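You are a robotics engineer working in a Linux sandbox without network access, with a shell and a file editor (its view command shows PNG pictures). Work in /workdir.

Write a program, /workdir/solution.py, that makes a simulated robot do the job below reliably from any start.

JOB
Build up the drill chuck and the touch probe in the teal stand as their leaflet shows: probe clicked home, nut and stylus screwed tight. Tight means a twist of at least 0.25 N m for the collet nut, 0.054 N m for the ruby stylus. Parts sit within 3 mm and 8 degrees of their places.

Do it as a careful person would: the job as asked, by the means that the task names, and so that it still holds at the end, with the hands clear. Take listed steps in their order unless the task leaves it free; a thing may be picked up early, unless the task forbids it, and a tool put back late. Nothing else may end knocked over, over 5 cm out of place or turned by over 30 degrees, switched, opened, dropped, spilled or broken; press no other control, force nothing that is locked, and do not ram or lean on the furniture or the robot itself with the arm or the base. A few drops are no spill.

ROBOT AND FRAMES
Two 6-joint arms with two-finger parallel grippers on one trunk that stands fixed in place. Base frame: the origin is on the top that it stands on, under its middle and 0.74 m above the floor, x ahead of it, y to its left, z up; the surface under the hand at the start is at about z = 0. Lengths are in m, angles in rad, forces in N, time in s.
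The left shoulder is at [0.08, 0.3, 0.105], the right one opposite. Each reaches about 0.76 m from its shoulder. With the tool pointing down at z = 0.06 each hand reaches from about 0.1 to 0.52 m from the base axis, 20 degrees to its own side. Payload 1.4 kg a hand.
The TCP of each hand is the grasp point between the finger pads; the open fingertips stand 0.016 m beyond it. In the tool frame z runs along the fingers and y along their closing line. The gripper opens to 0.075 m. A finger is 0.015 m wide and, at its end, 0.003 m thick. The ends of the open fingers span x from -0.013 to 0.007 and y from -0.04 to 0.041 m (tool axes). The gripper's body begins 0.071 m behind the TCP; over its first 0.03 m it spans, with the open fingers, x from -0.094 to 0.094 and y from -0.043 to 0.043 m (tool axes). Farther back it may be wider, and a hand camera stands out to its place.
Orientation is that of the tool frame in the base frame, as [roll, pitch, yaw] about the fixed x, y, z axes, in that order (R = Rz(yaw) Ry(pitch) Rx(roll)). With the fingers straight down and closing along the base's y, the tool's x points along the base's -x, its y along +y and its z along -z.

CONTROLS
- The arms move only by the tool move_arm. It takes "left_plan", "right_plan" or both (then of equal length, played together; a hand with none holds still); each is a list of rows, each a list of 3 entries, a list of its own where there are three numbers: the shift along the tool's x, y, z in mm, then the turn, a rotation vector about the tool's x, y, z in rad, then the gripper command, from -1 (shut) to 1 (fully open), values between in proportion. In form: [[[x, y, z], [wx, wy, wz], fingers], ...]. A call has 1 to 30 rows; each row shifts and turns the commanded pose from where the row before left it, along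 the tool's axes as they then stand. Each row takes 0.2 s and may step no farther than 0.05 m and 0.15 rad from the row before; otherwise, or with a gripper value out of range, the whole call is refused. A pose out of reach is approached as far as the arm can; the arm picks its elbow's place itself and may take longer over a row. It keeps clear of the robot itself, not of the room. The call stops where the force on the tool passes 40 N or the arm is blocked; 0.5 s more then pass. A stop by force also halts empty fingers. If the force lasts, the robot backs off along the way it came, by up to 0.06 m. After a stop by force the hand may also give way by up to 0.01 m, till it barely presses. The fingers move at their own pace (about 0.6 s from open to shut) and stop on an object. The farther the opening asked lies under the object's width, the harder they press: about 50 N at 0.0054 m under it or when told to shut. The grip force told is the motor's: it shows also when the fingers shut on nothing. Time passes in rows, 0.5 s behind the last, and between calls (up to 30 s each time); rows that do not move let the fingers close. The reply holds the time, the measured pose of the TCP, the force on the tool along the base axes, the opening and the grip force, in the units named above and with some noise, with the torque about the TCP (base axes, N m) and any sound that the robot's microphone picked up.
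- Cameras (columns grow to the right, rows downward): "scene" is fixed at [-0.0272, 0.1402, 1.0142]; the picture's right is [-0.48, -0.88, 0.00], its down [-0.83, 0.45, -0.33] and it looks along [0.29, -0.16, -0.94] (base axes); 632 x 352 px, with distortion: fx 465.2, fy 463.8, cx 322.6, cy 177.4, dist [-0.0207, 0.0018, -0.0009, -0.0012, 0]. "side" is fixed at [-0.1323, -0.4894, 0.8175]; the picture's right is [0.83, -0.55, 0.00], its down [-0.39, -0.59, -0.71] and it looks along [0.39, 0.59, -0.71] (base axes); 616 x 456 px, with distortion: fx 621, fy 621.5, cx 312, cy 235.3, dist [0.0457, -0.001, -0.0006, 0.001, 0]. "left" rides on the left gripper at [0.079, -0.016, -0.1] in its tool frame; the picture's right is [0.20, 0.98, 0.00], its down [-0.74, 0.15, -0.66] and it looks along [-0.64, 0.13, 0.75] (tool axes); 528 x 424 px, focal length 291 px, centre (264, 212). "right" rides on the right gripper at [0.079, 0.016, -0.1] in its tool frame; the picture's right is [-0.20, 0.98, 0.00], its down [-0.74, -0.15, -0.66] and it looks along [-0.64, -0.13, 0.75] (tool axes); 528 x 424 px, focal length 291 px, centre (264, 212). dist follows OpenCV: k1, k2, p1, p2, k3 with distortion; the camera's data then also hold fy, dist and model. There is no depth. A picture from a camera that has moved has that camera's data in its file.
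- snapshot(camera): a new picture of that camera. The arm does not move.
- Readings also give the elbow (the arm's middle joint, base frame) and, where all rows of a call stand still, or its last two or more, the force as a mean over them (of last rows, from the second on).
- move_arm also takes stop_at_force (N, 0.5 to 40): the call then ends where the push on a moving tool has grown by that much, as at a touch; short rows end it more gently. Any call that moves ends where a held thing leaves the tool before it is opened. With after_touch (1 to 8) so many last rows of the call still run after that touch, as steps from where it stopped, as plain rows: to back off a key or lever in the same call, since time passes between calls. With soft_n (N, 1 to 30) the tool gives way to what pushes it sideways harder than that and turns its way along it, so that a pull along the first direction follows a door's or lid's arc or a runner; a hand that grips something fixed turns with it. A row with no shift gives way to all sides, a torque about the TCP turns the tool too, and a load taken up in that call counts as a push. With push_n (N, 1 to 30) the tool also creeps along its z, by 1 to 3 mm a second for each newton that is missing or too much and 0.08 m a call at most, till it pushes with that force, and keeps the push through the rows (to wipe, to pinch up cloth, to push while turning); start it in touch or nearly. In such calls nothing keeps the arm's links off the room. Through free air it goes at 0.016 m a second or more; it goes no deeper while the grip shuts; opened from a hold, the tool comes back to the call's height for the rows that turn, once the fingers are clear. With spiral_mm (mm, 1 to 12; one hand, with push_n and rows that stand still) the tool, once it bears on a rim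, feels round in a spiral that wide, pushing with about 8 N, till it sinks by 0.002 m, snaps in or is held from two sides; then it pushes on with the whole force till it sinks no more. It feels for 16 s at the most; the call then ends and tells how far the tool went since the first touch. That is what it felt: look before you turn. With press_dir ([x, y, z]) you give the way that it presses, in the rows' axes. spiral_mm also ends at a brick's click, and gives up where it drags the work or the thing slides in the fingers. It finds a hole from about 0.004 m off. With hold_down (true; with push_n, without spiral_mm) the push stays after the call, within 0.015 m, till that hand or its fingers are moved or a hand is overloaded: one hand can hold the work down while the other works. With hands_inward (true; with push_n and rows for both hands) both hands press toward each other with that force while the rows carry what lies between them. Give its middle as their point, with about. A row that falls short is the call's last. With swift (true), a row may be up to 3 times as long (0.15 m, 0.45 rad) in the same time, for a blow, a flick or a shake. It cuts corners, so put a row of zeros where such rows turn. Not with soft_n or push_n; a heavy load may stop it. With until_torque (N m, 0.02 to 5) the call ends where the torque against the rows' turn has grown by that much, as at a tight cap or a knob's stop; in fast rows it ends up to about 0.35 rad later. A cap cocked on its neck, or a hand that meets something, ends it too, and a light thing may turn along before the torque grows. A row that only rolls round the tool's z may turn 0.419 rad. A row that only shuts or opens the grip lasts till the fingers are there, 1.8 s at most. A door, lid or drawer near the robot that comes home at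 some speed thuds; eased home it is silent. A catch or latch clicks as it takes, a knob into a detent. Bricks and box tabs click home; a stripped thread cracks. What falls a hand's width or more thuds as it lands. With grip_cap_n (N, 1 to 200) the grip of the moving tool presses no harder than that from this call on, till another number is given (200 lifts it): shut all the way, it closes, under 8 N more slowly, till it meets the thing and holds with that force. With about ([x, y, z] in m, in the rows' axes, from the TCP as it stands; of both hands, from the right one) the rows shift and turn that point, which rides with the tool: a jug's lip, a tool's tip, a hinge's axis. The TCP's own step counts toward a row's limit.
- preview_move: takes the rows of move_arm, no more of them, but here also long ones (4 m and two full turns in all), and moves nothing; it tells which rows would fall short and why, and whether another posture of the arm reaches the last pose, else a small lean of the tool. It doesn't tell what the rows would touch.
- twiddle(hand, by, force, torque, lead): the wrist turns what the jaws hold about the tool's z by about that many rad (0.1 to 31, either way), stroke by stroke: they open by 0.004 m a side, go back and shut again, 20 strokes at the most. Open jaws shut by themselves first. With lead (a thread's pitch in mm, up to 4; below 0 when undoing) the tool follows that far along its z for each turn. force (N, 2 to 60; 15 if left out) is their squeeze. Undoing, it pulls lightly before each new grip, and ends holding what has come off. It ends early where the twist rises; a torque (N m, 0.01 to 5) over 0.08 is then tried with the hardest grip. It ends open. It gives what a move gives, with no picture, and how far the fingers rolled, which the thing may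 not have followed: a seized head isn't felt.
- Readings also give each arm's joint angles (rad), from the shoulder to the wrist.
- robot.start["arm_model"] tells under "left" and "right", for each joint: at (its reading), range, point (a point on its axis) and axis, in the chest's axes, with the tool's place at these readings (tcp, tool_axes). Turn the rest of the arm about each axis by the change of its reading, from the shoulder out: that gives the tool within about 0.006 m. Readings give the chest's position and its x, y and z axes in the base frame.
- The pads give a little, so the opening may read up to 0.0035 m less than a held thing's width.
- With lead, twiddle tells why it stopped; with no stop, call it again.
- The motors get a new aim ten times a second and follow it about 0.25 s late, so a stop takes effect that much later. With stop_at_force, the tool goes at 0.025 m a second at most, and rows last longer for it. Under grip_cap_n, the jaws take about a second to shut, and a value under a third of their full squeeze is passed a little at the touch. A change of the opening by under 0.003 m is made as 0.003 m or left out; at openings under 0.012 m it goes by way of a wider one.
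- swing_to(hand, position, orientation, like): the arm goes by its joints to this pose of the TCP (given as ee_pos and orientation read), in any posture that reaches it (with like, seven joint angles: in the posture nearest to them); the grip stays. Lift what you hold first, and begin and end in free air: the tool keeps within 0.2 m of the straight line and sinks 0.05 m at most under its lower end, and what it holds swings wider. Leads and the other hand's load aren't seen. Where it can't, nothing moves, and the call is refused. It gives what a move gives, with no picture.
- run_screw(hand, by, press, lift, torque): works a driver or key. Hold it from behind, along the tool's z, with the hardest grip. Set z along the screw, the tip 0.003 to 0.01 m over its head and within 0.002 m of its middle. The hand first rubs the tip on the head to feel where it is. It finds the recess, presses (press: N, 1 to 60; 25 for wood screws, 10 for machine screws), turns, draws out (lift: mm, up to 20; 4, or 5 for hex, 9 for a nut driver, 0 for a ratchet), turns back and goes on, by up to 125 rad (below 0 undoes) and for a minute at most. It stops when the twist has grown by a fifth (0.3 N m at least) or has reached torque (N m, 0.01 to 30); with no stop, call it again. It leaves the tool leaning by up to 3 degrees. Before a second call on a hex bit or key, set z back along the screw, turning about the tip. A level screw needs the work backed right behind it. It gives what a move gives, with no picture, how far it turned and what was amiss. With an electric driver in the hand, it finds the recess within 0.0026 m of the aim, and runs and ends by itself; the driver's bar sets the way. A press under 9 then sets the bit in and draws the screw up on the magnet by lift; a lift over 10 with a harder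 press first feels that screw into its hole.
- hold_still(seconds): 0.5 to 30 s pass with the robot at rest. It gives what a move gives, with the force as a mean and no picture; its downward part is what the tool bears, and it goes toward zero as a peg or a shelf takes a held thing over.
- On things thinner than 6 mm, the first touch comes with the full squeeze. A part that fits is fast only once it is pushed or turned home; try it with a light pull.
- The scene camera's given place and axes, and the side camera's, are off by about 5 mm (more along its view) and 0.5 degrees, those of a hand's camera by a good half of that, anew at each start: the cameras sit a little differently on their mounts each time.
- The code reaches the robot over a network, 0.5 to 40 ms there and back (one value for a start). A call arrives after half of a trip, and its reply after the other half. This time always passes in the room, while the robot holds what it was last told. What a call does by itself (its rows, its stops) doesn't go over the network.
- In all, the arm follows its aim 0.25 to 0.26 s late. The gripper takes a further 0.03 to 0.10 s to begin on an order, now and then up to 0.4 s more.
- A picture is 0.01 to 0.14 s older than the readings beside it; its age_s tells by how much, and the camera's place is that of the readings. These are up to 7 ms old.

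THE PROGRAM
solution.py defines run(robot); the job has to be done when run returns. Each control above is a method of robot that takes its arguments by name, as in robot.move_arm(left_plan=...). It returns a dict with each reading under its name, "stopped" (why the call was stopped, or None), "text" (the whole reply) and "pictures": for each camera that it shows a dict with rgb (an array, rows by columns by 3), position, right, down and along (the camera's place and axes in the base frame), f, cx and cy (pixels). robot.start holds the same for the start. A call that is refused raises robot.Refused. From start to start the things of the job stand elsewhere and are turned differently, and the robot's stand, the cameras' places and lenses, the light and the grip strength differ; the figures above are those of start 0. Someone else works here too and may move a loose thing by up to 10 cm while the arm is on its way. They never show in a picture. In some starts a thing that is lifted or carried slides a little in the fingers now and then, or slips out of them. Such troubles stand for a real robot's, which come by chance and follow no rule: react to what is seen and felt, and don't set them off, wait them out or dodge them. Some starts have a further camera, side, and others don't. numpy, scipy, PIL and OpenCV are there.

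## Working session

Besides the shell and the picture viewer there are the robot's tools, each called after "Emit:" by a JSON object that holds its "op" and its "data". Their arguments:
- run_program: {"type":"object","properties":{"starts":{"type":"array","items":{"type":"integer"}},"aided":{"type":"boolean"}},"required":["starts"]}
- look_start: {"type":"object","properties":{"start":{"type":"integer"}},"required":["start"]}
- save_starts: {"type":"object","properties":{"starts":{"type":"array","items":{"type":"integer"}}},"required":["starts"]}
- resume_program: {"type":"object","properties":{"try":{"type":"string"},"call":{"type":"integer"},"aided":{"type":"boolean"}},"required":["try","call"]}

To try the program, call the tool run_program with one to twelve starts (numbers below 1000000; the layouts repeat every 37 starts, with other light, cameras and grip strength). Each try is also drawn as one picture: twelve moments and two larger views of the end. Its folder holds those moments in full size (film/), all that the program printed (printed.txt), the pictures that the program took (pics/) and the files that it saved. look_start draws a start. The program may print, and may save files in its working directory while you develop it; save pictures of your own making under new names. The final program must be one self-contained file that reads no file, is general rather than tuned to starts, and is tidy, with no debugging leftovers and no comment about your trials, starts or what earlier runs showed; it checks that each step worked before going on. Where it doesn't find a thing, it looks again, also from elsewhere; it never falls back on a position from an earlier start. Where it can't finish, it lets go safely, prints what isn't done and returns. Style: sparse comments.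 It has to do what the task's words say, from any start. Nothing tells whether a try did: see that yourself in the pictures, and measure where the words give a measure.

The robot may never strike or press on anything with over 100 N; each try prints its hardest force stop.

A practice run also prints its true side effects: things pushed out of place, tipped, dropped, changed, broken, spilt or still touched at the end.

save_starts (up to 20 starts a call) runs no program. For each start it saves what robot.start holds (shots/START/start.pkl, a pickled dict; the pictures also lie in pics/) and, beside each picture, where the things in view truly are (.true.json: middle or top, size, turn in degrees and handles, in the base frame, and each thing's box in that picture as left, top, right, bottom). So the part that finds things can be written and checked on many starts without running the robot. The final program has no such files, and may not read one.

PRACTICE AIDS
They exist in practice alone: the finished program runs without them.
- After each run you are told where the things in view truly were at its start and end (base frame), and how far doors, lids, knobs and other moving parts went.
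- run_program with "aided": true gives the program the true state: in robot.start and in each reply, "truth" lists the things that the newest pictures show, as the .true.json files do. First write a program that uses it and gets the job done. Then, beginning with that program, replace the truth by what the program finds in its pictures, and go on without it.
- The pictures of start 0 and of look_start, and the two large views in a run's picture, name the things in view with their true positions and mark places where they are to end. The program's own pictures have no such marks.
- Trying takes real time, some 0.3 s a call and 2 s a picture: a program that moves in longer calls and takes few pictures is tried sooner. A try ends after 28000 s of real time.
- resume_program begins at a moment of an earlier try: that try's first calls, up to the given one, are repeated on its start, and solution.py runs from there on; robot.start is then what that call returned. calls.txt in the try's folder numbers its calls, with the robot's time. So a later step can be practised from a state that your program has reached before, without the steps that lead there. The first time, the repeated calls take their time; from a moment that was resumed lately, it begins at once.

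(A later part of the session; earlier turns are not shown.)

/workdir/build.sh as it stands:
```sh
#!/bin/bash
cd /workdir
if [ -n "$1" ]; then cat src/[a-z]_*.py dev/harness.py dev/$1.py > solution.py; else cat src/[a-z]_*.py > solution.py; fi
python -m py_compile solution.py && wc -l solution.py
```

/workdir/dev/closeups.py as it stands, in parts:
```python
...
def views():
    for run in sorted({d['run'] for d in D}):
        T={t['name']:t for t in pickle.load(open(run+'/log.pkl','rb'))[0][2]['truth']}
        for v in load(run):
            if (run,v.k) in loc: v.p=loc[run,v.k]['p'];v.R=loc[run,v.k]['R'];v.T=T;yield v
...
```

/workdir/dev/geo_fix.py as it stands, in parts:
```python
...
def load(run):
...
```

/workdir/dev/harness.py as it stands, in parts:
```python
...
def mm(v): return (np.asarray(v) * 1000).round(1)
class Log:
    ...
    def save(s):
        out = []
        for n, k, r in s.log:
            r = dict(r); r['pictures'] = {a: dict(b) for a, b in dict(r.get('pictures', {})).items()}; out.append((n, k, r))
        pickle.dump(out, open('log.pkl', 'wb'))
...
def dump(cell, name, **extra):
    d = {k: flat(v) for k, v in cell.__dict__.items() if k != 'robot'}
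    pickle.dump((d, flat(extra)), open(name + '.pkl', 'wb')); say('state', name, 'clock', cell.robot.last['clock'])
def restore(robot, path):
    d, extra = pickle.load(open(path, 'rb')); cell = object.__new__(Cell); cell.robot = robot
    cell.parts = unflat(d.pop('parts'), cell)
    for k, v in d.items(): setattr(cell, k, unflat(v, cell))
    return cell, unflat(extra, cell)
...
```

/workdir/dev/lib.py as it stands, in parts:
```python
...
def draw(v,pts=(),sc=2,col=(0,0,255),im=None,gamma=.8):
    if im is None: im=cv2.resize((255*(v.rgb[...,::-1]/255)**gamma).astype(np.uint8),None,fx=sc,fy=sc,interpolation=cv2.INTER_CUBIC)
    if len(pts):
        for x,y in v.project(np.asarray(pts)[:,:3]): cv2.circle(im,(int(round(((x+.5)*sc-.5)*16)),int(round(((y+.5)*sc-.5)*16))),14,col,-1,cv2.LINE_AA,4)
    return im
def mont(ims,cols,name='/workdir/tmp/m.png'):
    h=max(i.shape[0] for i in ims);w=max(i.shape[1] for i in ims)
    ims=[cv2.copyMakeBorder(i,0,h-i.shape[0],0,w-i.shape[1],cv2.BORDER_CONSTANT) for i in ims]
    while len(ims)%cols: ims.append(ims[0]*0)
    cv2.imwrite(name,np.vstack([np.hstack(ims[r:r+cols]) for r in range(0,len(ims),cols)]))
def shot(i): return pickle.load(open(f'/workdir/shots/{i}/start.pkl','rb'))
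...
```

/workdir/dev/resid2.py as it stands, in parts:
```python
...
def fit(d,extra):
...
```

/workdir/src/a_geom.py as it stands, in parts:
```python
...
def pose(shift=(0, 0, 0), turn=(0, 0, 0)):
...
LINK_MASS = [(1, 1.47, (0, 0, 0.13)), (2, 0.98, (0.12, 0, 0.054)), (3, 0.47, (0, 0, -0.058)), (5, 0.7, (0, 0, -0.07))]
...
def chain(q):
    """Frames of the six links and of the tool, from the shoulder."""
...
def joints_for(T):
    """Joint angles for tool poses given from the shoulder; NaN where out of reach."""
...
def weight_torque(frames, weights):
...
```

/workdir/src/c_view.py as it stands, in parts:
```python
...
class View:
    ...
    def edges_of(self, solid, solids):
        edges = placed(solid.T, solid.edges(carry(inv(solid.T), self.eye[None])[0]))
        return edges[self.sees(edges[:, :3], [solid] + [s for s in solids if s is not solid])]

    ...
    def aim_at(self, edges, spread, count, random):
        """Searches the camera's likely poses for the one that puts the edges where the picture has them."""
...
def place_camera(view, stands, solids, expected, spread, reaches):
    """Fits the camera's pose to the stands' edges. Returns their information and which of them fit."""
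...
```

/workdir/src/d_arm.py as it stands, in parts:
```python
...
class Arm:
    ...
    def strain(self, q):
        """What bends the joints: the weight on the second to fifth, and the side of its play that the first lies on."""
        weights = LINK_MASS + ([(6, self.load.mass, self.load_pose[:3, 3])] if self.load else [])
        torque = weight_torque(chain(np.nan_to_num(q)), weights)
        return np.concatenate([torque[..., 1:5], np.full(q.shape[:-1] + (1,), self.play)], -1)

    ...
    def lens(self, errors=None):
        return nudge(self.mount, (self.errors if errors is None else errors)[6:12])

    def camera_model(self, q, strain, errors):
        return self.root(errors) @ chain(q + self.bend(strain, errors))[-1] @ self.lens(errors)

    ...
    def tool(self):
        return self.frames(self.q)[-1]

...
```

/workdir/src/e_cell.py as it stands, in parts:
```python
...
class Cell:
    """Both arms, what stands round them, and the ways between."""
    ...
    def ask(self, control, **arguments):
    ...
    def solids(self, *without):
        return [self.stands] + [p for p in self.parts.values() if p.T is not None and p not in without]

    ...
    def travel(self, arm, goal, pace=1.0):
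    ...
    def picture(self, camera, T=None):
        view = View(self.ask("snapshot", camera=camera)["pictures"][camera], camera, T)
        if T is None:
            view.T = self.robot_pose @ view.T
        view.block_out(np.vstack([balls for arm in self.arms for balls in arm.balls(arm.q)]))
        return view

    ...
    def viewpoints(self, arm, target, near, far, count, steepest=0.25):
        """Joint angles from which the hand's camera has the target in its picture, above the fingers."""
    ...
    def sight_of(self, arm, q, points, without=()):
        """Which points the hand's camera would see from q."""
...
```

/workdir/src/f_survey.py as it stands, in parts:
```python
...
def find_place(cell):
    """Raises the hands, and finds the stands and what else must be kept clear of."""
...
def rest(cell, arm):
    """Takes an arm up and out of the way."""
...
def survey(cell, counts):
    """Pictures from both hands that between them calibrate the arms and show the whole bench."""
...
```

```bash
cd /workdir && cat src/e_cell.py src/f_survey.py dev/harness.py dev/x1.py dev/lib.py
```

```text
# ---------------------------------------------------------------- the work place

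ROOM = 0.36, 0.54
BEYOND_PLATE = [(-90, -410, 0), (75, -272, 36)], [(-110, -800, 0), (90, -410, 75)]


class Cell:
    """Both arms, what stands round them, and the ways between."""

    def __init__(self, robot):
        self.robot = robot
        self.random = np.random.default_rng(0)
        self.robot_pose = np.eye(4)
        self.arms = [Arm(self, "left"), Arm(self, "right")]
        self.stands = make_stands()
        self.parts = {name: Part(name) for name in PROFILES}
        self.furniture = []
        self.floor = 0.115
        self.heard = ""
        for arm in self.arms:
            arm.read(robot.start)

    def ask(self, control, **arguments):
        reply = getattr(self.robot, control)(**arguments)
        if "left_ee_pos" in reply:
            self.heard += reply["text"]
            for arm in self.arms:
                arm.read(reply)
                if arm.load:
                    arm.load.T = arm.tool @ arm.load_pose
        return reply

    def other(self, arm):
        return self.arms[arm is self.arms[0]]

    def solids(self, *without):
        return [self.stands] + [p for p in self.parts.values() if p.T is not None and p not in without]

    def room_for(self, balls, without=()):
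        """The least distance of each set of balls from the bench and what stands on it."""
        centres, radii = balls[..., :3], balls[..., 3]
        free = np.minimum.reduce([centres[..., 2] - self.floor, ROOM[0] - centres[..., 0], ROOM[1] - centres[..., 1]])
        for solid in self.solids(*without) + self.furniture:
            free = np.minimum(free, solid.distance(centres))
        return (free - radii).min(-1)

    def clearance(self, arm, q, opening=None, without=(), alone=False):
        links, hand = arm.balls(q, opening)
        if arm.load:
            hand = np.concatenate([hand, moved_balls(arm.frames(q)[-1] @ arm.load_pose, arm.load.balls)], -2)
        moving = np.concatenate([links[..., 5:, :], hand], -2)
        free = self.room_for(moving, (arm.load, *without))
        other = self.other(arm)
        other_links, other_hand = other.balls(other.q)
        pairs = [(hand[..., ::4, :], links[..., :6, :]),
                 (moving[..., ::2, :], other_links[:2] if alone else np.vstack([other_links, other_hand[::3]]))]
        for a, b in pairs:
            apart = np.sqrt(np.abs((a[..., :3] ** 2).sum(-1)[..., None] + (b[..., :3] ** 2).sum(-1)[..., None, :]
                                   - 2 * a[..., :3] @ b[..., :3].swapaxes(-1, -2)))
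            free = np.minimum(free, (apart - a[..., 3:] - b[..., None, :, 3]).min((-1, -2)) - 0.02)
        return free - (0.02, 0.01, 0.005, 0)[min(len(arm.sights), 3)]

    def route(self, arm, goal, margin=0.018):
        """Corners of a free way in joint space, or None."""
        start = arm.q
        ends = np.array([start, goal])
        end_room = self.clearance(arm, ends) - 0.002

        def free(a, b):
            q = np.linspace(a, b, int(np.abs(b - a).max() / 0.03) + 2)
            need = np.minimum(margin, (end_room + 0.02 * np.abs(q[:, None] - ends).max(-1)).min(1))
            return all((self.clearance(arm, q[part]) >= need[part]).all() for part in (slice(2, None, 5), slice(None)))

        def shorten(way):
            while len(way) > 1:
                way = way[next(i for i in range(len(way) - 1, 0, -1) if i == 1 or free(way[0], way[i])):]
                yield way[0]

        if free(start, goal):
            return [goal]
        trees = [[start]], [[goal]]
        for spread in (0.15, 0.25, 0.4, 0.6, 0.8, 1.0):
            along = self.random.uniform(0, 1, (80, 1))
            vias = start + along * (goal - start) + spread * self.random.normal(size=(80, 6)) * [0.6, 0.7, 0.7, 1, 1, 1]
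            vias = np.clip(vias, LOW + 0.05, HIGH - 0.05)
            vias = vias[self.clearance(arm, vias) > margin + 0.005]
            for via in vias[np.argsort(norm(vias[:, None] - ends, axis=-1).sum(1))][:15]:
                links = []
                for tree in trees:
                    nearest = min(tree, key=lambda branch: norm(branch[-1] - via))
                    links.append(next((b for b in ([tree[0]] + [nearest] * (nearest is not tree[0])) if free(b[-1], via)), None))
                    if links[-1]:
                        tree.append(links[-1] + [via])
                if all(links):
                    return list(shorten(links[0] + [via] + links[1][::-1]))
        return None

    def travel(self, arm, goal, pace=1.0):
        way = self.route(arm, goal)
        if way is None:
            return False
        stopped = arm.follow(arm.rows_through(way, pace))
        if stopped:
            raise Trouble(f"the {arm.name} arm was stopped on its way: {stopped}")
        return True

    def picture(self, camera, T=None):
        view = View(self.ask("snapshot", camera=camera)["pictures"][camera], camera, T)
        if T is None:
            view.T = self.robot_pose @ view.T
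        view.block_out(np.vstack([balls for arm in self.arms for balls in arm.balls(arm.q)]))
        return view

    def look(self, arm, wait=0.5):
        if wait:
            self.ask("hold_still", seconds=wait)
        view = self.picture(arm.name, arm.tool @ arm.lens())
        view.q, view.strain = arm.q, arm.strain(arm.q)
        self.place(arm, view)
        arm.bias = view.T @ inv(arm.camera_model(view.q, view.strain, arm.errors))
        if arm.load:
            arm.load.T = arm.tool @ arm.load_pose
        return view

    def place(self, arm, view):
        """Finds where a hand's picture was taken by the stands' edges in it, which adds to the arm's calibration."""
        expected, J = arm.camera_slopes(view.q, view.strain)
        spread = J @ arm.doubt @ J.T + PICTURE_SCATTER
        doubt = 290 * np.sqrt(np.trace(spread[3:, 3:]) + np.trace(spread[:3, :3]) / 0.25 ** 2)
        solids = self.solids() + self.furniture
        for search in (doubt > 4, True):
            view.T = expected
            edges = view.edges_of(self.stands, solids)
            if search and len(edges) > 60:
                view.aim_at(edges[::len(edges) // 100 + 1], spread, int(np.clip(30 * doubt ** 2, 1000, 25000)), self.random)
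            information, fits = place_camera(view, self.stands, solids, expected, spread, (6, 4, 3, 2, 2) if search else (4, 3, 2))
            miss = gap(expected, view.T)
            if fits.sum() > min(20 + 5 * doubt, 120) and fits.mean() > 0.65 and miss @ inv(spread) @ miss < 60:
                view.placed = True
                arm.sights.append((view.q, view.strain, view.T, information))
                arm.calibrate()
                return
        view.T = expected

    def viewpoints(self, arm, target, near, far, count, steepest=0.25):
        """Joint angles from which the hand's camera has the target in its picture, above the fingers."""
        r, n = self.random, 12000
        ways = unit(r.normal(size=(n, 3)))
        ways[:, 2] = np.abs(ways[:, 2])
        cameras = frame(target + ways * r.uniform(near, far, (n, 1)), -ways, r.normal(size=(n, 3)))
        cameras = cameras @ pose(turn=r.uniform([-0.4, -0.35, 0], [-0.2, 0.35, 0], (n, 3)))
        q = arm.solve(cameras[ways[:, 2] > steepest] @ inv(arm.lens()), roughly=True)
        q = q[slack(q) > 0.06][:3 * count]
        return q[self.clearance(arm, q) > 0.025][:count] if len(q) else q

    def sight_of(self, arm, q, points, without=()):
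        """Which points the hand's camera would see from q."""
        T = arm.frames(q)[-1] @ arm.lens()
        x, y, depth = carry(inv(T), points).T
        seen = (depth > 0.04) & (np.abs(x) < 0.85 * depth) & (y > -0.68 * depth) & (y < 0.4 * depth)
        seen &= (y < -0.2 * depth) | (np.abs(x) < 0.2 * depth) | (np.abs(x) > 0.55 * depth + y)
        for solid in self.solids(*without) + self.furniture:
            seen[seen] = ~solid.hides(points[seen], T[:3, 3])
        other = self.other(arm)
        links, hand = other.balls(other.q)
        balls = np.vstack([links, hand[hand[:, 3] > 0.004]])
        rays, to_balls = points[seen] - T[:3, 3], balls[:, :3] - T[:3, 3]
        along = unit(rays) @ to_balls.T
        seen[seen] = ~((along > 0) & (along < norm(rays, axis=1)[:, None])
                       & ((to_balls ** 2).sum(1) - along ** 2 < balls[:, 3] ** 2)).any(1)
        return seen


# ---------------------------------------------------------------- getting to know the place

RESTING = np.array([0, -0.6, 0.1, -0.3, 0, 0])


def find_stands(view):
    """The stands' pose in the frame that the view's pose is given in, or None."""
    stands = make_stands()
    red, green, blue = np.moveaxis(np.log(view.image + 8), -1, 0)
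    places = grid(np.arange(0.1, 0.5, 0.006), np.arange(-0.5, 0.55, 0.006), [0])
    spots = np.array([(0, 0, 72), (24, 0, 72), (-24, 0, 72), (27, 25, 72), (-27, 25, 72), (27, -25, 72), (-27, -25, 72)]) * MM
    teal = np.sort(view.sample(np.minimum(green, blue) - red, view.project(places[:, None] + spots)), 1)[:, 2]
    places = places[np.argsort(-teal)[:500]]
    poses = pose(places[:, None], np.radians(np.arange(-30, 31, 2))[:, None] * Z).reshape(-1, 4, 4)
    stands.T = pose(places.mean(0))
    edges = stands.own_edges[~stands.hides(carry(stands.T, stands.own_edges[:, :3]), view.eye)]
    stands.T = poses[view.edge_score(view.edge_maps(1.2), edges[::len(edges) // 150 + 1], poses).argmax()]
    share, count, _ = fit_solid(stands, [view], [], np.diag([0.01, 0.01, 0.004, 0.005, 0.005, 0.03]) ** 2, (3, 3, 2, 2))
    return stands.T if share > 0.75 and count > 300 else None


def find_leaflet(views, y_from, y_to):
    """A leaning leaflet. Where none is made out, the whole strip at the back of the bench is kept clear."""
    lean = spin(Y, 0.475)
    sheet = Solid([(0, -210, 0), (60, 210, 297)], edges=outline([(0, -210, 0), (0, 210, 0), (0, 210, 297), (0, -210, 297)], 9))
    x, y, yaw = grid(np.arange(0.09, 0.27, 0.006), np.arange(y_from, y_to, 0.008), np.radians(np.arange(-16, 17, 2))).T
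    poses = pose(np.column_stack([x, y, 0 * x]), yaw[:, None] * Z) @ lean
    sheet.T = poses[sum(view.edge_score(view.edge_maps(1.5), sheet.own_edges[::2], poses) for view in views).argmax()]
    share, count, _ = fit_solid(sheet, views, [], np.diag([0.01, 0.01, 0.002, 0.003, 0.01, 0.03]) ** 2, (3, 2, 2))
    if share * count > 35 and share > 0.6:
        return sheet
    return Solid([(0, y_from / MM - 210, 0), (60, y_to / MM + 210, 297)], T=pose([0.14, 0, 0]) @ lean)


def find_place(cell):
    """Raises the hands, and finds the stands and what else must be kept clear of."""
    for arm in cell.arms:
        arm.follow(arm.rows_through([arm.q - [0, 0.3, 0, 0, 0, 0]]))
    for headings in ((0.55, -0.55), (-0.7, -0.55), (0.55, 0.7), (0.0, 0.0)):
        for arm, heading in zip(cell.arms, headings):
            arm.follow(arm.rows_through([RESTING + [heading, 0, 0, 0, 0, 0]]))
        cell.ask("hold_still", seconds=0.5)
        views = [cell.picture(name) for name in ("scene", "side") if name in cell.robot.start["pictures"]]
        found = [(view, T) for view in views for T in [find_stands(view)] if T is not None]
        if found:
            break
    else:
        raise Trouble("the teal stand was not found")
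    T = found[0][1]
    cell.robot_pose = inv(frame(T[:3, 3] * [1, 1, 0], Z, T[:3, 0]))
    for view, T in found:
        view.T = inv(T) @ view.T
    views = [view for view, _ in found]
    mounts = [[(20, y - 102, 0), (100, y + 102, 6)] for y in (-300, 300)]
    post = Solid(mounts, [(0, 0, 0, 35, 54, 54), (0, 0, 35, 110, 42, 42), (0, 0, 110, 560, 30, 30), (0, 0, 560, 900, 170, 170)], cell.robot_pose)
    cell.furniture = [post, Solid(BEYOND_PLATE), find_leaflet(views, -0.22, 0.22), find_leaflet(views, -0.68, -0.42)]
    return views


def rest(cell, arm):
    """Takes an arm up and out of the way."""
    away = np.sign(cell.robot_pose[1, 3] + 0.3 * arm.side + 0.06 * arm.side)
    for heading in (0.7 * away, 0.4 * away, 0, -0.4 * away):
        q = RESTING + [heading, 0, 0, 0, 0, 0]
        if np.abs(arm.q - q).max() < 0.05 or cell.clearance(arm, q) > 0.03 and cell.travel(arm, q):
            return


def survey(cell, counts):
    """Pictures from both hands that between them calibrate the arms and show the whole bench."""
    spots = grid(np.arange(-0.28, 0.18, 0.035), np.arange(-0.32, 0.35, 0.035), [0.02])
    spots = spots[np.minimum.reduce([s.distance(spots) for s in [cell.stands] + cell.furniture]) > 0.008]
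    marks = cell.stands.own_edges[::16, :3]
    shown, views = np.zeros(len(spots)), []
    for arm, count in zip(cell.arms, counts):
        for _ in range(count):
            targets = spots[np.argsort(shown + 0.3 * cell.random.random(len(spots)))[:6]] * cell.random.uniform(0, 0.8, (6, 1))
            q = np.vstack([cell.viewpoints(arm, target, 0.22, 0.42, 15, 0.4) for target in targets])
            if not len(q):
                continue
            T, J = arm.camera_slopes(q, arm.strain(q))
            learnt = np.linalg.slogdet(np.eye(6) + J @ arm.doubt @ J.swapaxes(1, 2) @ inv(PICTURE_SCATTER))[1]
            seen = np.array([cell.sight_of(arm, one, np.vstack([spots, marks])) for one in q])
            sharp = seen[:, :len(spots)] * np.minimum(1, 0.33 / norm(spots - T[:, None, :3, 3], axis=-1)) ** 2
            marked = np.minimum(seen[:, len(spots):].sum(1) / (14 if arm.sights else 24), 1) ** 2
            score = marked * (learnt + 3) + 0.08 * sharp @ 0.3 ** shown - 1.5 * np.abs(q - arm.q).max(1)
            for i in np.argsort(-score)[:5]:
                if cell.travel(arm, q[i]):
                    views.append(cell.look(arm))
                    shown += sharp[i]
                    break
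        rest(cell, arm)
        for view in views:
            if view.camera == arm.name and not view.placed:
                cell.place(arm, view)
    return views


# ---- dev harness
import pickle, time, os, sys, traceback
np.set_printoptions(precision=4, suppress=True, linewidth=200)
LOGF = open('dev.txt', 'w')
def say(*a):
    print(*a, file=LOGF, flush=True)
def mm(v): return (np.asarray(v) * 1000).round(1)
class Log:
    def __init__(s, robot):
        s.r = robot; s.log = [('start', {}, robot.start)]; s.start = robot.start; s.Refused = robot.Refused; s.truth = {}; s.note(robot.start); s.n = 0
    def note(s, r):
        for t in r.get('truth') or []: s.truth[t['name']] = t
    def __getattr__(s, n):
        def f(**k):
            r = getattr(s.r, n)(**k); s.log.append((n, k, r)); s.note(r); s.last = r if 'clock' in r else s.__dict__.get('last')
            return r
        return f
    def save(s):
        out = []
        for n, k, r in s.log:
            r = dict(r); r['pictures'] = {a: dict(b) for a, b in dict(r.get('pictures', {})).items()}; out.append((n, k, r))
        pickle.dump(out, open('log.pkl', 'wb'))
def flat(o):
    if isinstance(o, (Cell,)): return ('@cell',)
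    if isinstance(o, (View, Solid, Arm)): return ('@', type(o).__name__, {k: (('@part', v.name) if k == 'load' and v else flat(v)) for k, v in o.__dict__.items() if k != 'image'})
    if isinstance(o, list): return [flat(x) for x in o]
    if isinstance(o, dict): return {k: flat(x) for k, x in o.items()}
    return o
def unflat(o, cell):
    if isinstance(o, tuple) and len(o) and isinstance(o[0], str):
        if o[0] == '@cell': return cell
        if o[0] == '@part': return cell.parts[o[1]]
        if o[0] == '@':
            x = object.__new__(globals()[o[1]]); x.__dict__.update({k: unflat(v, cell) for k, v in o[2].items()})
            if o[1] == 'View': x.image = cv2.GaussianBlur(x.rgb.astype(np.float32), (0, 0), 0.6)
            return x
    if isinstance(o, list): return [unflat(x, cell) for x in o]
    if isinstance(o, dict): return {k: unflat(x, cell) for k, x in o.items()}
    return o
def dump(cell, name, **extra):
    d = {k: flat(v) for k, v in cell.__dict__.items() if k != 'robot'}
    pickle.dump((d, flat(extra)), open(name + '.pkl', 'wb')); say('state', name, 'clock', cell.robot.last['clock'])
def restore(robot, path):
    d, extra = pickle.load(open(path, 'rb')); cell = object.__new__(Cell); cell.robot = robot
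    cell.parts = unflat(d.pop('parts'), cell)
    for k, v in d.items(): setattr(cell, k, unflat(v, cell))
    return cell, unflat(extra, cell)
TRUE = {'chuck': 'collet chuck', 'shank': 'probe shank', 'probe': 'touch probe', 'collet': 'gold collet', 'drill': 'twist drill', 'nut': 'collet nut', 'stylus': 'ruby stylus'}
def run(robot):
    r=Log(robot)
    try:
        cell=Cell(r);t=time.time()
        wide=find_place(cell);say(cell.robot_pose[:3,3],[f.T[:3,3] for f in cell.furniture[2:]],[f.own_edges is None for f in cell.furniture[2:]])
        views=survey(cell,(8,7))
        say([(v.placed,len(v.fits),round(v.fits.mean(),2)) for v in views])
        for a in cell.arms: say(mm(a.errors));say(mm(np.sqrt(np.diag(a.doubt))))
        dump(cell,'survey',views=views,wide=wide)
        print(sum(v.placed for v in views),len(views),r.last['clock'],round(time.time()-t))
    finally:
        r.save()
import sys,glob,pickle,json,time,os
for f in sorted(glob.glob('/workdir/src/[a-z]_*.py')): exec(compile(open(f).read(),f,'exec'))
np.set_printoptions(precision=4,suppress=True,linewidth=200)
LAY=pickle.load(open('/workdir/dev/layouts.pkl','rb'))
def origin(start): return np.array([.257,[t for t in LAY[start%37] if t['name']=='twist drill'][0]['centre'][1]+.2105,0])
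def draw(v,pts=(),sc=2,col=(0,0,255),im=None,gamma=.8):
    if im is None: im=cv2.resize((255*(v.rgb[...,::-1]/255)**gamma).astype(np.uint8),None,fx=sc,fy=sc,interpolation=cv2.INTER_CUBIC)
    if len(pts):
        for x,y in v.project(np.asarray(pts)[:,:3]): cv2.circle(im,(int(round(((x+.5)*sc-.5)*16)),int(round(((y+.5)*sc-.5)*16))),14,col,-1,cv2.LINE_AA,4)
    return im
def mont(ims,cols,name='/workdir/tmp/m.png'):
    h=max(i.shape[0] for i in ims);w=max(i.shape[1] for i in ims)
    ims=[cv2.copyMakeBorder(i,0,h-i.shape[0],0,w-i.shape[1],cv2.BORDER_CONSTANT) for i in ims]
    while len(ims)%cols: ims.append(ims[0]*0)
    cv2.imwrite(name,np.vstack([np.hstack(ims[r:r+cols]) for r in range(0,len(ims),cols)]))
def shot(i): return pickle.load(open(f'/workdir/shots/{i}/start.pkl','rb'))
exec(open('/workdir/dev/harness.py').read().replace("open('dev.txt', 'w')",'sys.stdout'))
```

View /workdir/start0/pics/000_scene.png

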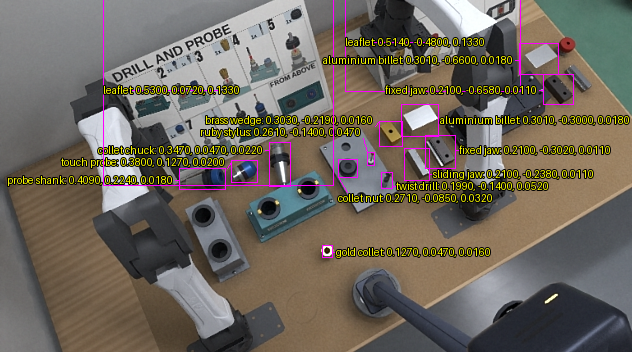

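View /workdir/start0/pics/000_side.png

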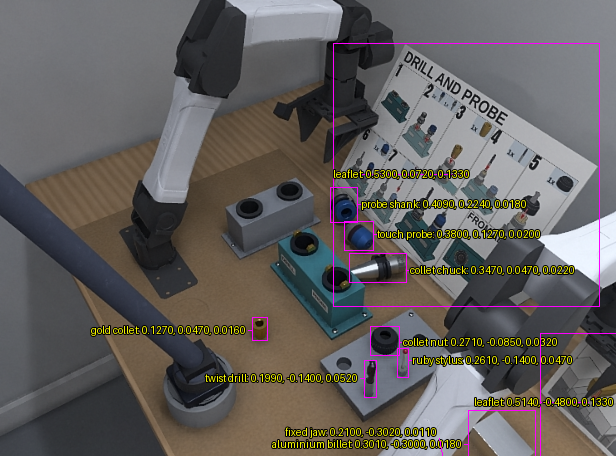

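```bash
cd /workdir && cat dev/recal.py dev/resid.py dev/resid2.py dev/resid3.py; cat runs/010_start31/dev.txt; ls runs/010_start31
```

```text
from lib import *
class Fake: start=shot(0)
for run in sorted(glob.glob('../runs/009_*')+glob.glob('../runs/010_*')):
    cell,ex=restore(Fake(),run+'/survey.pkl');L=pickle.load(open(run+'/log.pkl','rb'));t=time.time()
    cell.arms=[Arm(cell,'left'),Arm(cell,'right')];V=iter(ex['views']);out=[]
    for n,k,r in L:
        if 'left_ee_pos' in r:
            for a in cell.arms: a.read(r)
        if n=='snapshot' and k['camera'] in('left','right'):
            v=next(V);a=cell.arms[k['camera']=='right'];v.camera=a.name;v.placed=False;v.q=a.q;v.strain=a.strain(a.q);cell.place(a,v);out.append(int(v.placed))
    for v in ex['views']:
        if not v.placed: cell.place(cell.arms[v.camera=='right'],v)
    for v in ex['wide']: v.camera='scene' if v.rgb.shape[0]==352 else 'side'
    print(run[-7:],out,sum(v.placed for v in ex['views']),round(time.time()-t),[int(np.abs(a.errors[:6]).max()*1000) for a in cell.arms])
    cell.robot.last={'clock':0};dump(cell,run+'/survey2',**ex)
from lib import *
from scipy.optimize import least_squares
class Fake: start=shot(0)
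D=[]
for run in sorted(glob.glob('../runs/009_*')+glob.glob('../runs/010_*')):
    cell,ex=restore(Fake(),run+'/survey2.pkl');L=pickle.load(open(run+'/log.pkl','rb'))
    for a in cell.arms:
        C=pose(L[0][2][a.name+'_ee_pos'],Rotation.from_euler('xyz',L[0][2][a.name+'_orientation']).as_rotvec());dirs=[];d=np.zeros(6);q=joints_for(inv(a.shoulder)@C)
        for n,k,r in L:
            if n=='move_arm' and a.name+'_plan' in k:
                for t,w,g in k[a.name+'_plan']: C=C@pose(np.array(t)/1000,w);q1=joints_for(inv(a.shoulder)@C);d=np.clip(d+(q1-q)/.01,-1,1);q=q1
            if n=='snapshot' and k['camera']==a.name: dirs.append(d)
        S=[]
        for v,d in zip([v for v in ex['views'] if v.camera==a.name],dirs):
            sp=np.diag([.01]*3+[.04]*3)**2;T=v.T
            if not v.placed: e=v.edges_of(cell.stands,[]);v.aim_at(e[::4],sp,20000,cell.random)
            i,f=place_camera(v,cell.stands,cell.solids()+cell.furniture,T,sp,(6,4,3,2,2))
            if f.mean()>.7 and f.sum()>150: S.append((v.q,v.strain,v.T,d,weight_torque(chain(v.q),LINK_MASS)))
        D.append((run[-7:]+a.name[0],cell.robot_pose@a.shoulder,a.mount,*map(np.array,zip(*S))))
pickle.dump(D,open('D2.pkl','wb'))
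from lib import *
from scipy.optimize import least_squares
D=pickle.load(open('D2.pkl','rb'));sg=np.sqrt(np.diag(PICTURE_SCATTER))
def fit(d,extra):
    name,root,mount,q,st,T,dr,tau=d
    F={'dir':(dr,.01),'sign':(np.tanh(tau/.02),.01),'scale':(q-[0,0,0,-1,0,0],.02),'sin':(np.sin(q),.02),'cos':(np.cos(q),.02),'sin2':(np.sin(2*q),.01),'cos2':(np.cos(2*q),.01)}
    pr=np.r_[DOUBT*np.r_[[1.5]*6,[1]*17],sum([[F[e][1] if e in F else .03]*6 for e in extra],[])];x0=np.r_[USUAL,np.zeros(6*len(extra))]
    def res(x):
        qq=q+x[:6]+(x[18:23]*st)@np.eye(6)[[1,2,3,4,0]];bend=[np.eye(4)]*7
        for i,e in enumerate(extra):
            y=x[23+6*i:][:6]
            if e in F: qq=qq+F[e][0]*y
            else: j=int(e);bend[j]=pose(y[:3]*.1,y[3:])
        S=pose(JOINT_AT,qq[...,None]*JOINT_AXIS);M=root@pose(x[12:15],x[15:18])
        for j in range(6): M=M@pose(JOINT_AT[j])@bend[j]@pose(turn=qq[:,j,None]*JOINT_AXIS[j])
        return gap(M@bend[6]@FLANGE@nudge(mount,x[6:12]),T)
    o=least_squares(lambda z:np.r_[(res(x0+z*pr)/sg).ravel(),z],0*x0,max_nfev=8);return 2*o.cost,x0+o.x*pr,res(x0+o.x*pr)
if __name__=='__main__':
  print([(d[0][5:],len(d[3]),round(fit(d,[])[0])) for d in D])
  d=[d for d in D if d[0]=='start31r'][0]
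  for e in('dir','sign','scale','sin','cos','sin2','cos2','0','1','2','3','4','5','6'): c,x,r=fit(d,[e]);print(e,round(c),mm(x[:6]),mm(x[12:17]),mm(x[23:]))
from resid2 import *
def fit2(d,js):
    name,root,mount,q,st,T,dr,tau=d;n=len(q)
    pr=np.r_[DOUBT*np.r_[[1.5]*6,[1]*17],[.03]*n*len(js)];x0=np.r_[USUAL,np.zeros(n*len(js))]
    def res(x):
        qq=q+x[:6]+(x[18:23]*st)@np.eye(6)[[1,2,3,4,0]];qq[:,js]+=x[23:].reshape(n,-1)
        return gap(root@pose(x[12:15],x[15:18])@chain(qq)[-1]@nudge(mount,x[6:12]),T)
    o=least_squares(lambda z:np.r_[(res(x0+z*pr)/sg).ravel(),z],0*x0,max_nfev=8);return 2*o.cost,x0+o.x*pr
for nm in('start31r','_start4r','start22l','start29l','_start9l','start16l'):
    d=[d for d in D if d[0]==nm][0];c=[fit2(d,[j]) for j in range(6)];j=int(np.argmin([a[0] for a in c]));print(nm,[round(a[0]) for a in c],mm(c[j][1][:6]),mm(c[j][1][22]))
    print('  ',j,mm(c[j][1][23:]),'q',d[3][:,j].round(2),'dir',d[6][:,j].round(1),'tau',d[7][:,j].round(2))
[-0.2625  0.0187  0.    ] [array([ 0.1608, -0.0222,  0.0023]), array([0.14, 0.  , 0.  ])] [False, True]
[(np.True_, 481, np.float64(0.92)), (np.True_, 399, np.float64(0.91)), (np.True_, 465, np.float64(0.94)), (np.True_, 425, np.float64(0.95)), (np.True_, 284, np.float64(0.95)), (np.True_, 408, np.float64(0.99)), (np.True_, 483, np.float64(0.96)), (np.True_, 487, np.float64(0.96)), (np.False_, 496, np.float64(0.42)), (np.False_, 537, np.float64(0.36)), (np.False_, 494, np.float64(0.34)), (np.False_, 579, np.float64(0.37)), (np.False_, 369, np.float64(0.44)), (np.False_, 422, np.float64(0.27)), (np.False_, 494, np.float64(0.46))]
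[ 10.3   2.2 -11.   10.  -56.1 -32.9   3.4   0.8  -3.4   0.6   0.5   0.1   9.3  14.5   0.4   5.2  -9.9   0.    0.6   2.2   8.6  13.7  -2.7]
[ 1.9  2.8 10.1  5.5  1.2  5.2  0.3  0.7  0.8  0.9  0.9  4.9  0.6  0.6  1.5  1.9  1.8  1.   0.3  1.6  2.7  4.7  0.8]
[ 0.   0.   0.   0.   0.   0.   0.   0.   0.   0.   0.   0.   0.   0.   0.   0.   0.   0.   0.7  2.   8.  10.  -2. ]
[40. 40. 40. 40. 40. 40.  3.  3.  3.  5.  5.  5. 20. 20.  5. 20. 20.  1.  1.  2.  5.  6.  2.]
state survey clock 91.1
calls.txt
dev.txt
film
film.png
log.pkl
pics
printed.txt
solution.py
survey.pkl
survey2.pkl
```

```bash
cd /workdir/dev && cat > t1.py <<'E'
from resid2 import *
d=[d for d in D if d[0]=='start31r'][0]
c,x,r=fit(d,[])
print(round(c));print(mm(x));print(d[3].round(2));print(mm(r));print(d[6].round(1))
class Fake: start=shot(0)
cell,ex=restore(Fake(),'../runs/010_start31/survey2.pkl')
ims=[]
for v in ex['views'][8:]:
    ims.append(draw(v,v.edges_of(cell.stands,[]),sc=1))
ims.append(draw(ex['wide'][0],sc=1))
mont(ims,3)
E
python t1.py
```

```text
1015
[  16.8  -55.3   27.8 -165.8  -62.    -5.5    2.2    2.     0.4    1.3   -2.9   -0.5  -33.9   12.8    8.8   -6.1   51.6    0.     0.2   -0.8    5.8  -29.1    8.9]
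[[ 0.74 -0.12  0.15 -0.41  0.31 -0.35]
 [ 0.67 -0.19  0.22 -0.4   0.34 -0.75]
 [ 1.41 -0.81  0.55 -0.22 -0.08 -1.5 ]
 [ 0.97 -0.36  0.26 -0.29  0.11 -0.74]
 [ 0.79  0.27 -0.31 -0.22  0.53 -1.91]
 [ 0.92 -0.17  0.19 -0.3   0.28 -1.08]
 [ 0.93 -0.39  0.28 -0.4   0.27 -0.34]]
[[  3.1  -2.1   0.3   2.3  -3.1  -5. ]
 [  0.5  -1.3   1.7   7.8   0.1  12. ]
 [  2.3   1.5  -0.4   2.6   2.6 -26.2]
 [ -4.5   0.3   0.1  -3.5   4.   13.6]
 [ -1.2   0.9  -0.8   1.3  -1.7   9.9]
 [  1.2   0.7  -0.5  -4.1   1.4  -2.9]
 [ -1.4  -0.   -0.3  -2.2  -1.1  -0.4]]
[[ 1.  1.  1. -1.  1. -1.]
 [-1. -1.  1.  1.  1. -1.]
 [ 1. -1.  1.  1. -1. -1.]
 [-1.  1. -1. -1.  1.  1.]
 [-1.  1. -1.  1.  1. -1.]
 [ 1. -1.  1. -1. -1.  1.]
 [ 1. -1.  1. -1. -1.  1.]]
```

View /workdir/tmp/m.png

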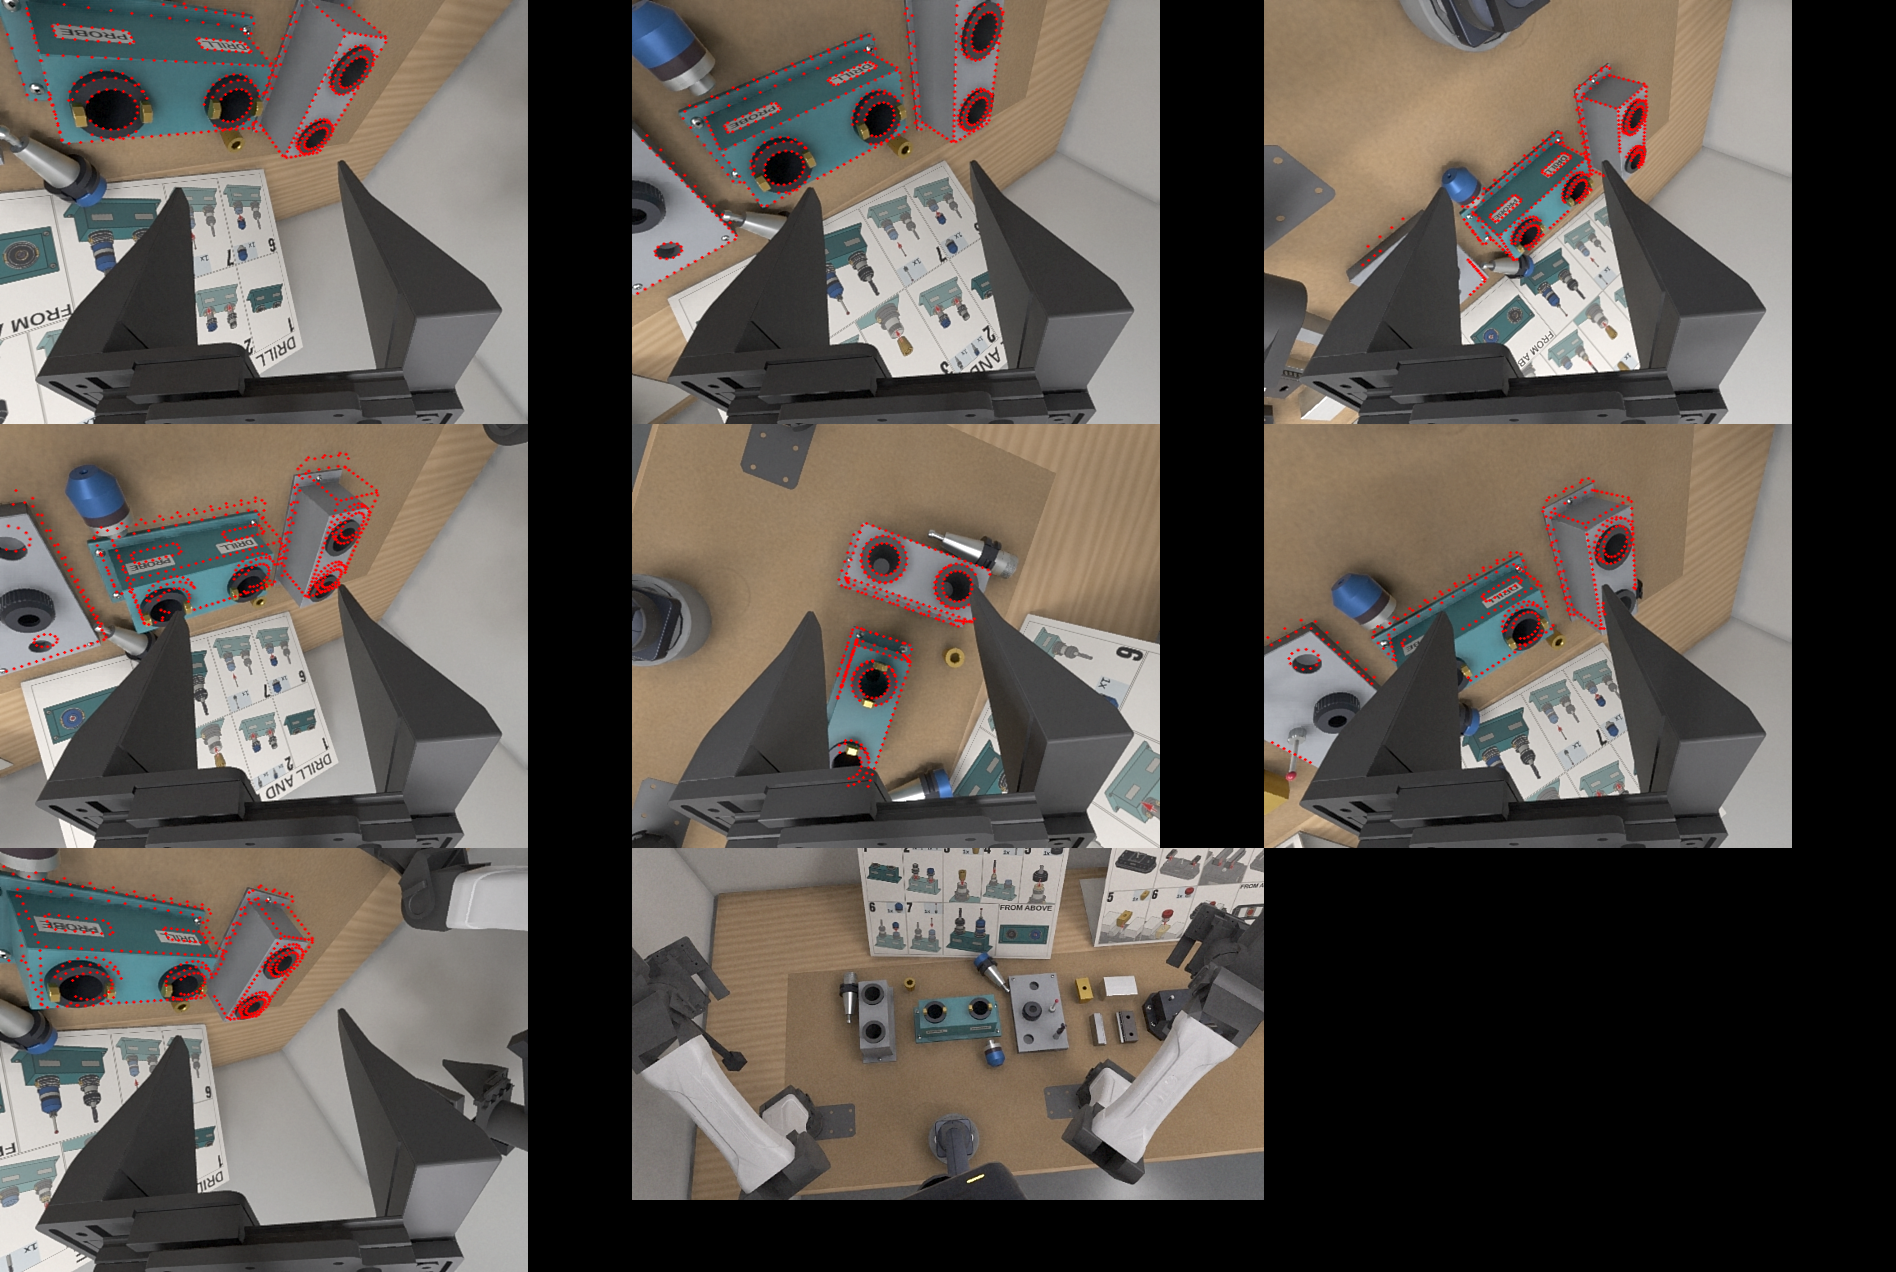

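```bash
cd /workdir && cat > dev/x2.py <<'E'
def run(robot):
    r=Log(robot)
    try:
        cell=Cell(r)
        wide=find_place(cell);arm=cell.arms[1];views=[]
        marks = cell.stands.own_edges[::16, :3]
        for i in range(30):
            q=np.vstack([cell.viewpoints(arm,np.array([0,y,.04]),.18,.4,20,.35) for y in(-.1,0,.1)])
            n=np.array([cell.sight_of(arm,one,marks).sum() for one in q]);q=q[n>22]
            if views: 
                old=np.array([v.q for v in views]);q=q[np.argsort(-norm((q[:,None]-old)*[1,1,1,1,.5,.3],axis=-1).min(1))]
            for one in q[:6]:
                if cell.travel(arm,one):
                    cell.ask('hold_still',seconds=.5);v=cell.picture(arm.name,arm.tool@arm.lens());v.q,v.strain=arm.q,arm.strain(arm.q);views.append(v);break
        rest(cell,arm)
        dump(cell,'survey',views=views,wide=wide)
        print(len(views))
    finally:
        r.save()
E
./build.sh x2
```

```text
947 solution.py
```

Emit:
{"op": "run_program", "data": {"starts": [31,4], "aided": true}}

```text
start 31: the program ran to its end; ended at 216 s after 108 calls; force stops 0; side effects: none; picture: runs/011_start31/film.png
truly, at the start (base frame, m): collet chuck middle [0.326, 0.204, 0.022], turned -2.0 degrees; gold collet middle [0.349, 0.068, 0.016], turned -169.0 degrees; twist drill middle [0.199, -0.24, 0.052], turned -90.0 degrees; probe shank middle [0.357, -0.123, 0.022], turned -147.0 degrees; collet nut middle [0.259, -0.194, 0.032], turned -98.0 degrees; touch probe middle [0.174, -0.101, 0.02], turned -169.0 degrees; ruby stylus middle [0.261, -0.24, 0.047], turned -90.0 degrees; brass wedge middle [0.303, -0.319, 0.016], turned -87.0 degrees; aluminium billet middle [0.301, -0.4, 0.018], turned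 -2.0 degrees; sliding jaw middle [0.21, -0.338, 0.011], turned -92.0 degrees; fixed jaw middle [0.21, -0.402, 0.011], turned -92.0 degrees; leaflet middle [0.511, -0.062, 0.133], turned -96.0 degrees; leaflet middle [0.514, -0.58, 0.133], turned -90.0 degrees
truly, at the end (base frame, m): collet chuck middle [0.326, 0.204, 0.022], turned -2.0 degrees; gold collet middle [0.349, 0.068, 0.016], turned -169.0 degrees; twist drill middle [0.199, -0.24, 0.052], turned -90.0 degrees; probe shank middle [0.357, -0.123, 0.022], turned -147.0 degrees; collet nut middle [0.259, -0.194, 0.032], turned -98.0 degrees; touch probe middle [0.174, -0.101, 0.02], turned -169.0 degrees; ruby stylus middle [0.261, -0.24, 0.047], turned -90.0 degrees; fixed jaw middle [0.21, -0.402, 0.011], turned -92.0 degrees; aluminium billet middle [0.301, -0.4, 0.018], turned -2.0 degrees; sliding jaw middle [0.21, -0.338, 0.011], turned -92.0 degrees; brass wedge middle [0.303, -0.319, 0.016], turned -87.0 degrees; leaflet middle [0.514, -0.58, 0.133], turned -90.0 degrees; fixed jaw middle [0.21, -0.758, 0.011], turned 92.0 degrees
30

start 4: the program ran to its end; ended at 213 s after 107 calls; force stops 0; side effects: none; picture: runs/011_start4/film.png
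truly, at the start (base frame, m): collet chuck middle [0.362, 0.154, 0.022], turned -124.0 degrees; gold collet middle [0.156, 0.033, 0.016], turned 6.0 degrees; twist drill middle [0.199, -0.14, 0.052], turned -90.0 degrees; probe shank middle [0.406, 0.249, 0.018], turned 23.0 degrees; collet nut middle [0.251, -0.086, 0.032], turned -98.0 degrees; touch probe middle [0.353, -0.033, 0.02], turned 64.0 degrees; ruby stylus middle [0.261, -0.14, 0.047], turned -90.0 degrees; aluminium billet middle [0.301, -0.3, 0.018], turned -2.0 degrees; brass wedge middle [0.303, -0.219, 0.016], turned -87.0 degrees; leaflet middle [0.514, -0.48, 0.133], turned -90.0 degrees; fixed jaw middle [0.21, -0.302, 0.011], turned -92.0 degrees; sliding jaw middle [0.21, -0.238, 0.011], turned -92.0 degrees; leaflet middle [0.548, 0.058, 0.133], turned -92.0 degrees; aluminium billet middle [0.301, -0.66, 0.018], turned 2.0 degrees; fixed jaw middle [0.21, -0.658, 0.011], turned 92.0 degrees
truly, at the end (base frame, m): collet chuck middle [0.362, 0.154, 0.022], turned -124.0 degrees; gold collet middle [0.156, 0.033, 0.016], turned 6.0 degrees; twist drill middle [0.199, -0.14, 0.052], turned -90.0 degrees; probe shank middle [0.406, 0.249, 0.018], turned 23.0 degrees; collet nut middle [0.251, -0.086, 0.032], turned -98.0 degrees; touch probe middle [0.353, -0.033, 0.02], turned 64.0 degrees; ruby stylus middle [0.261, -0.14, 0.047], turned -90.0 degrees; fixed jaw middle [0.21, -0.302, 0.011], turned -92.0 degrees; aluminium billet middle [0.301, -0.3, 0.018], turned -2.0 degrees; sliding jaw middle [0.21, -0.238, 0.011], turned -92.0 degrees; brass wedge middle [0.303, -0.219, 0.016], turned -87.0 degrees; leaflet middle [0.514, -0.48, 0.133], turned -90.0 degrees; fixed jaw middle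 [0.21, -0.658, 0.011], turned 92.0 degrees; aluminium billet middle [0.301, -0.66, 0.018], turned 2.0 degrees; sliding jaw middle [0.21, -0.722, 0.011], turned 92.0 degrees
30
```

```bash
cd /workdir/dev && cat > t2.py <<'E'
from lib import *
class Fake: start=shot(0)
D=[]
for run in ['../runs/011_start31','../runs/011_start4']:
    cell,ex=restore(Fake(),run+'/survey.pkl');L=pickle.load(open(run+'/log.pkl','rb'));a=cell.arms[1]
    C=pose(L[0][2][a.name+'_ee_pos'],Rotation.from_euler('xyz',L[0][2][a.name+'_orientation']).as_rotvec());dirs=[];d=np.zeros(6);q=joints_for(inv(a.shoulder)@C);aims=[]
    for n,k,r in L:
        if n=='move_arm' and a.name+'_plan' in k:
            for t,w,g in k[a.name+'_plan']: C=C@pose(np.array(t)/1000,w);q1=joints_for(inv(a.shoulder)@C);d=np.clip(d+(q1-q)/.01,-1,1);q=q1
        if n=='snapshot' and k['camera']==a.name: dirs.append(d);aims.append(q)
    S=[];A=[]
    for v,d,aim in zip(ex['views'],dirs,aims):
        if '31' in run: a.errors[:6]=[.017,-.055,.028,-.12,-.06,0]
        T=a.camera_model(v.q,v.strain,a.errors);ok=False
        for k in (1,1.5):
            sp=np.diag(k*np.array([.012]*3+[.045]*3))**2;v.T=T
            e=v.edges_of(cell.stands,[])
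            if len(e)<60: continue
            v.aim_at(e[::4],sp,30000,cell.random)
            i,f=place_camera(v,cell.stands,cell.solids()+cell.furniture,T,sp,(6,4,3,2,2))
            if f.mean()>.7 and f.sum()>120: S.append((v.q,v.strain,v.T,d,weight_torque(chain(v.q),LINK_MASS)));A.append(aim);ok=True;break
        print(int(ok),end='',flush=True)
    D.append((run[-7:]+a.name[0],cell.robot_pose@a.shoulder,a.mount,*map(np.array,zip(*S))))
    print()
    np.save(run+'/aims.npy',A)
pickle.dump(D,open('D3.pkl','wb'))
E
python t2.py; cat > t3.py <<'E'
from resid2 import *
D=pickle.load(open('D3.pkl','rb'))
for d in D:
    c,x,r=fit(d,[]);print(d[0],len(d[3]),round(c),mm(x))
    for e in('dir','sign','scale','sin','cos','sin2','cos2'): c,x,r=fit(d,[e]);print(e,round(c),mm(x[:6]),mm(x[12:17]),mm(x[23:]))
E
python t3.py
```

```text
111111111111111111111111111111
111111111111111111111111111111
start31r 30 3760 [   3.3    0.1   -4.8 -159.   -21.6   -3.5    1.3    3.4    2.4    6.6    4.1   -1.1  -32.2    8.8    4.9   26.3  -13.7    0.     3.2    4.2    5.4   47.9   -1.2]
dir 3603 [   3.8    1.   -14.6 -163.   -21.2   -4.2] [-31.9   8.9   4.9  27.3 -15.2] [-2.7 -0.2 -0.3  3.  -1.   0.6]
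sign 3535 [   2.7   -2.    19.9 -168.2  -20.5   -3.2] [-31.9   9.1   6.3  27.5 -15.8] [0.  4.5 0.6 5.1 3.  0. ]
scale 3484 [   5.3   25.2  -46.9 -190.5  -22.    -5.3] [-32.    8.5   6.4  28.5 -15.6] [-0.7 40.2 -1.6 30.3 -3.4  1. ]
sin 3444 [  11.7   -7.2  -38.9 -157.2  -21.    -5.5] [-31.6   8.9   5.7  30.4 -17.8] [-10.3 -17.4  -4.2  40.6  -6.3   1.9]
cos 3173 [  10.   -64.4   34.  -230.2  -40.1   -6.6] [-32.4   6.8  10.5  24.2 -15.1] [ -8.8  73.5 -26.8  51.5  21.4   0.8]
sin2 3090 [  11.1  -26.7    5.2 -162.3  -23.1   -5. ] [-31.9   8.8   7.4  25.6 -12.9] [ -9.3 -25.9  -1.9  24.6   3.7  -1.5]
cos2 3115 [   3.7   -5.5    8.3 -198.1  -21.3   -6. ] [-31.8   7.1  10.5  31.3 -23.6] [ 4.5 25.  -7.1 18.9  6.7  2.3]
_start4r 30 317 [ -0.5  -0.1  -3.5  61.7   0.7  21.2   2.2   1.9  -4.6  -2.2  -3.7  -0.7  27.    0.4  -3.5   2.3 -11.8  -0.    0.9   2.5   5.   16.5  -1.7]
dir 282 [-0.4  0.6 -0.3 59.7  0.8 21.1] [ 26.8   0.   -2.5   3.  -12.3] [-2.9  0.1  0.6  0.1 -0.1 -0.7]
sign 305 [-0.5  0.  -2.7 59.8  1.  21.1] [ 27.    0.4  -3.5   2.9 -12.2] [-0.  -0.  -0.1  1.7  1.6  0. ]
scale 302 [-1.2  2.  -8.1 51.5  0.6 21.2] [ 26.7  -0.1  -2.3   2.2 -11.6] [ 0.8  4.   2.7  8.2 -1.2 -0.1]
sin 300 [ 0.5  2.3 -7.6 59.8  1.  21. ] [ 26.8  -0.   -2.3   3.8 -12.8] [-1.2  2.6  2.3  9.6 -6.1 -0.4]
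cos 289 [ 0.2 -5.6  6.7 46.7 -5.2 20.5] [ 26.9   0.1  -2.6   1.1 -11.4] [ -1.5   5.1 -10.4  11.7   6.8   1.4]
sin2 286 [ 0.4 -0.6 -0.4 60.6  1.5 20.6] [ 27.    0.2  -2.7   3.5 -13. ] [-1.1 -0.6  0.8  2.7 -4.9 -1.5]
cos2 295 [-0.5 -0.8 -2.2 53.9 -0.4 21.2] [ 26.8   0.   -2.5   2.3 -12. ] [ 0.2  1.3 -2.6  4.2  2.   0.5]
```

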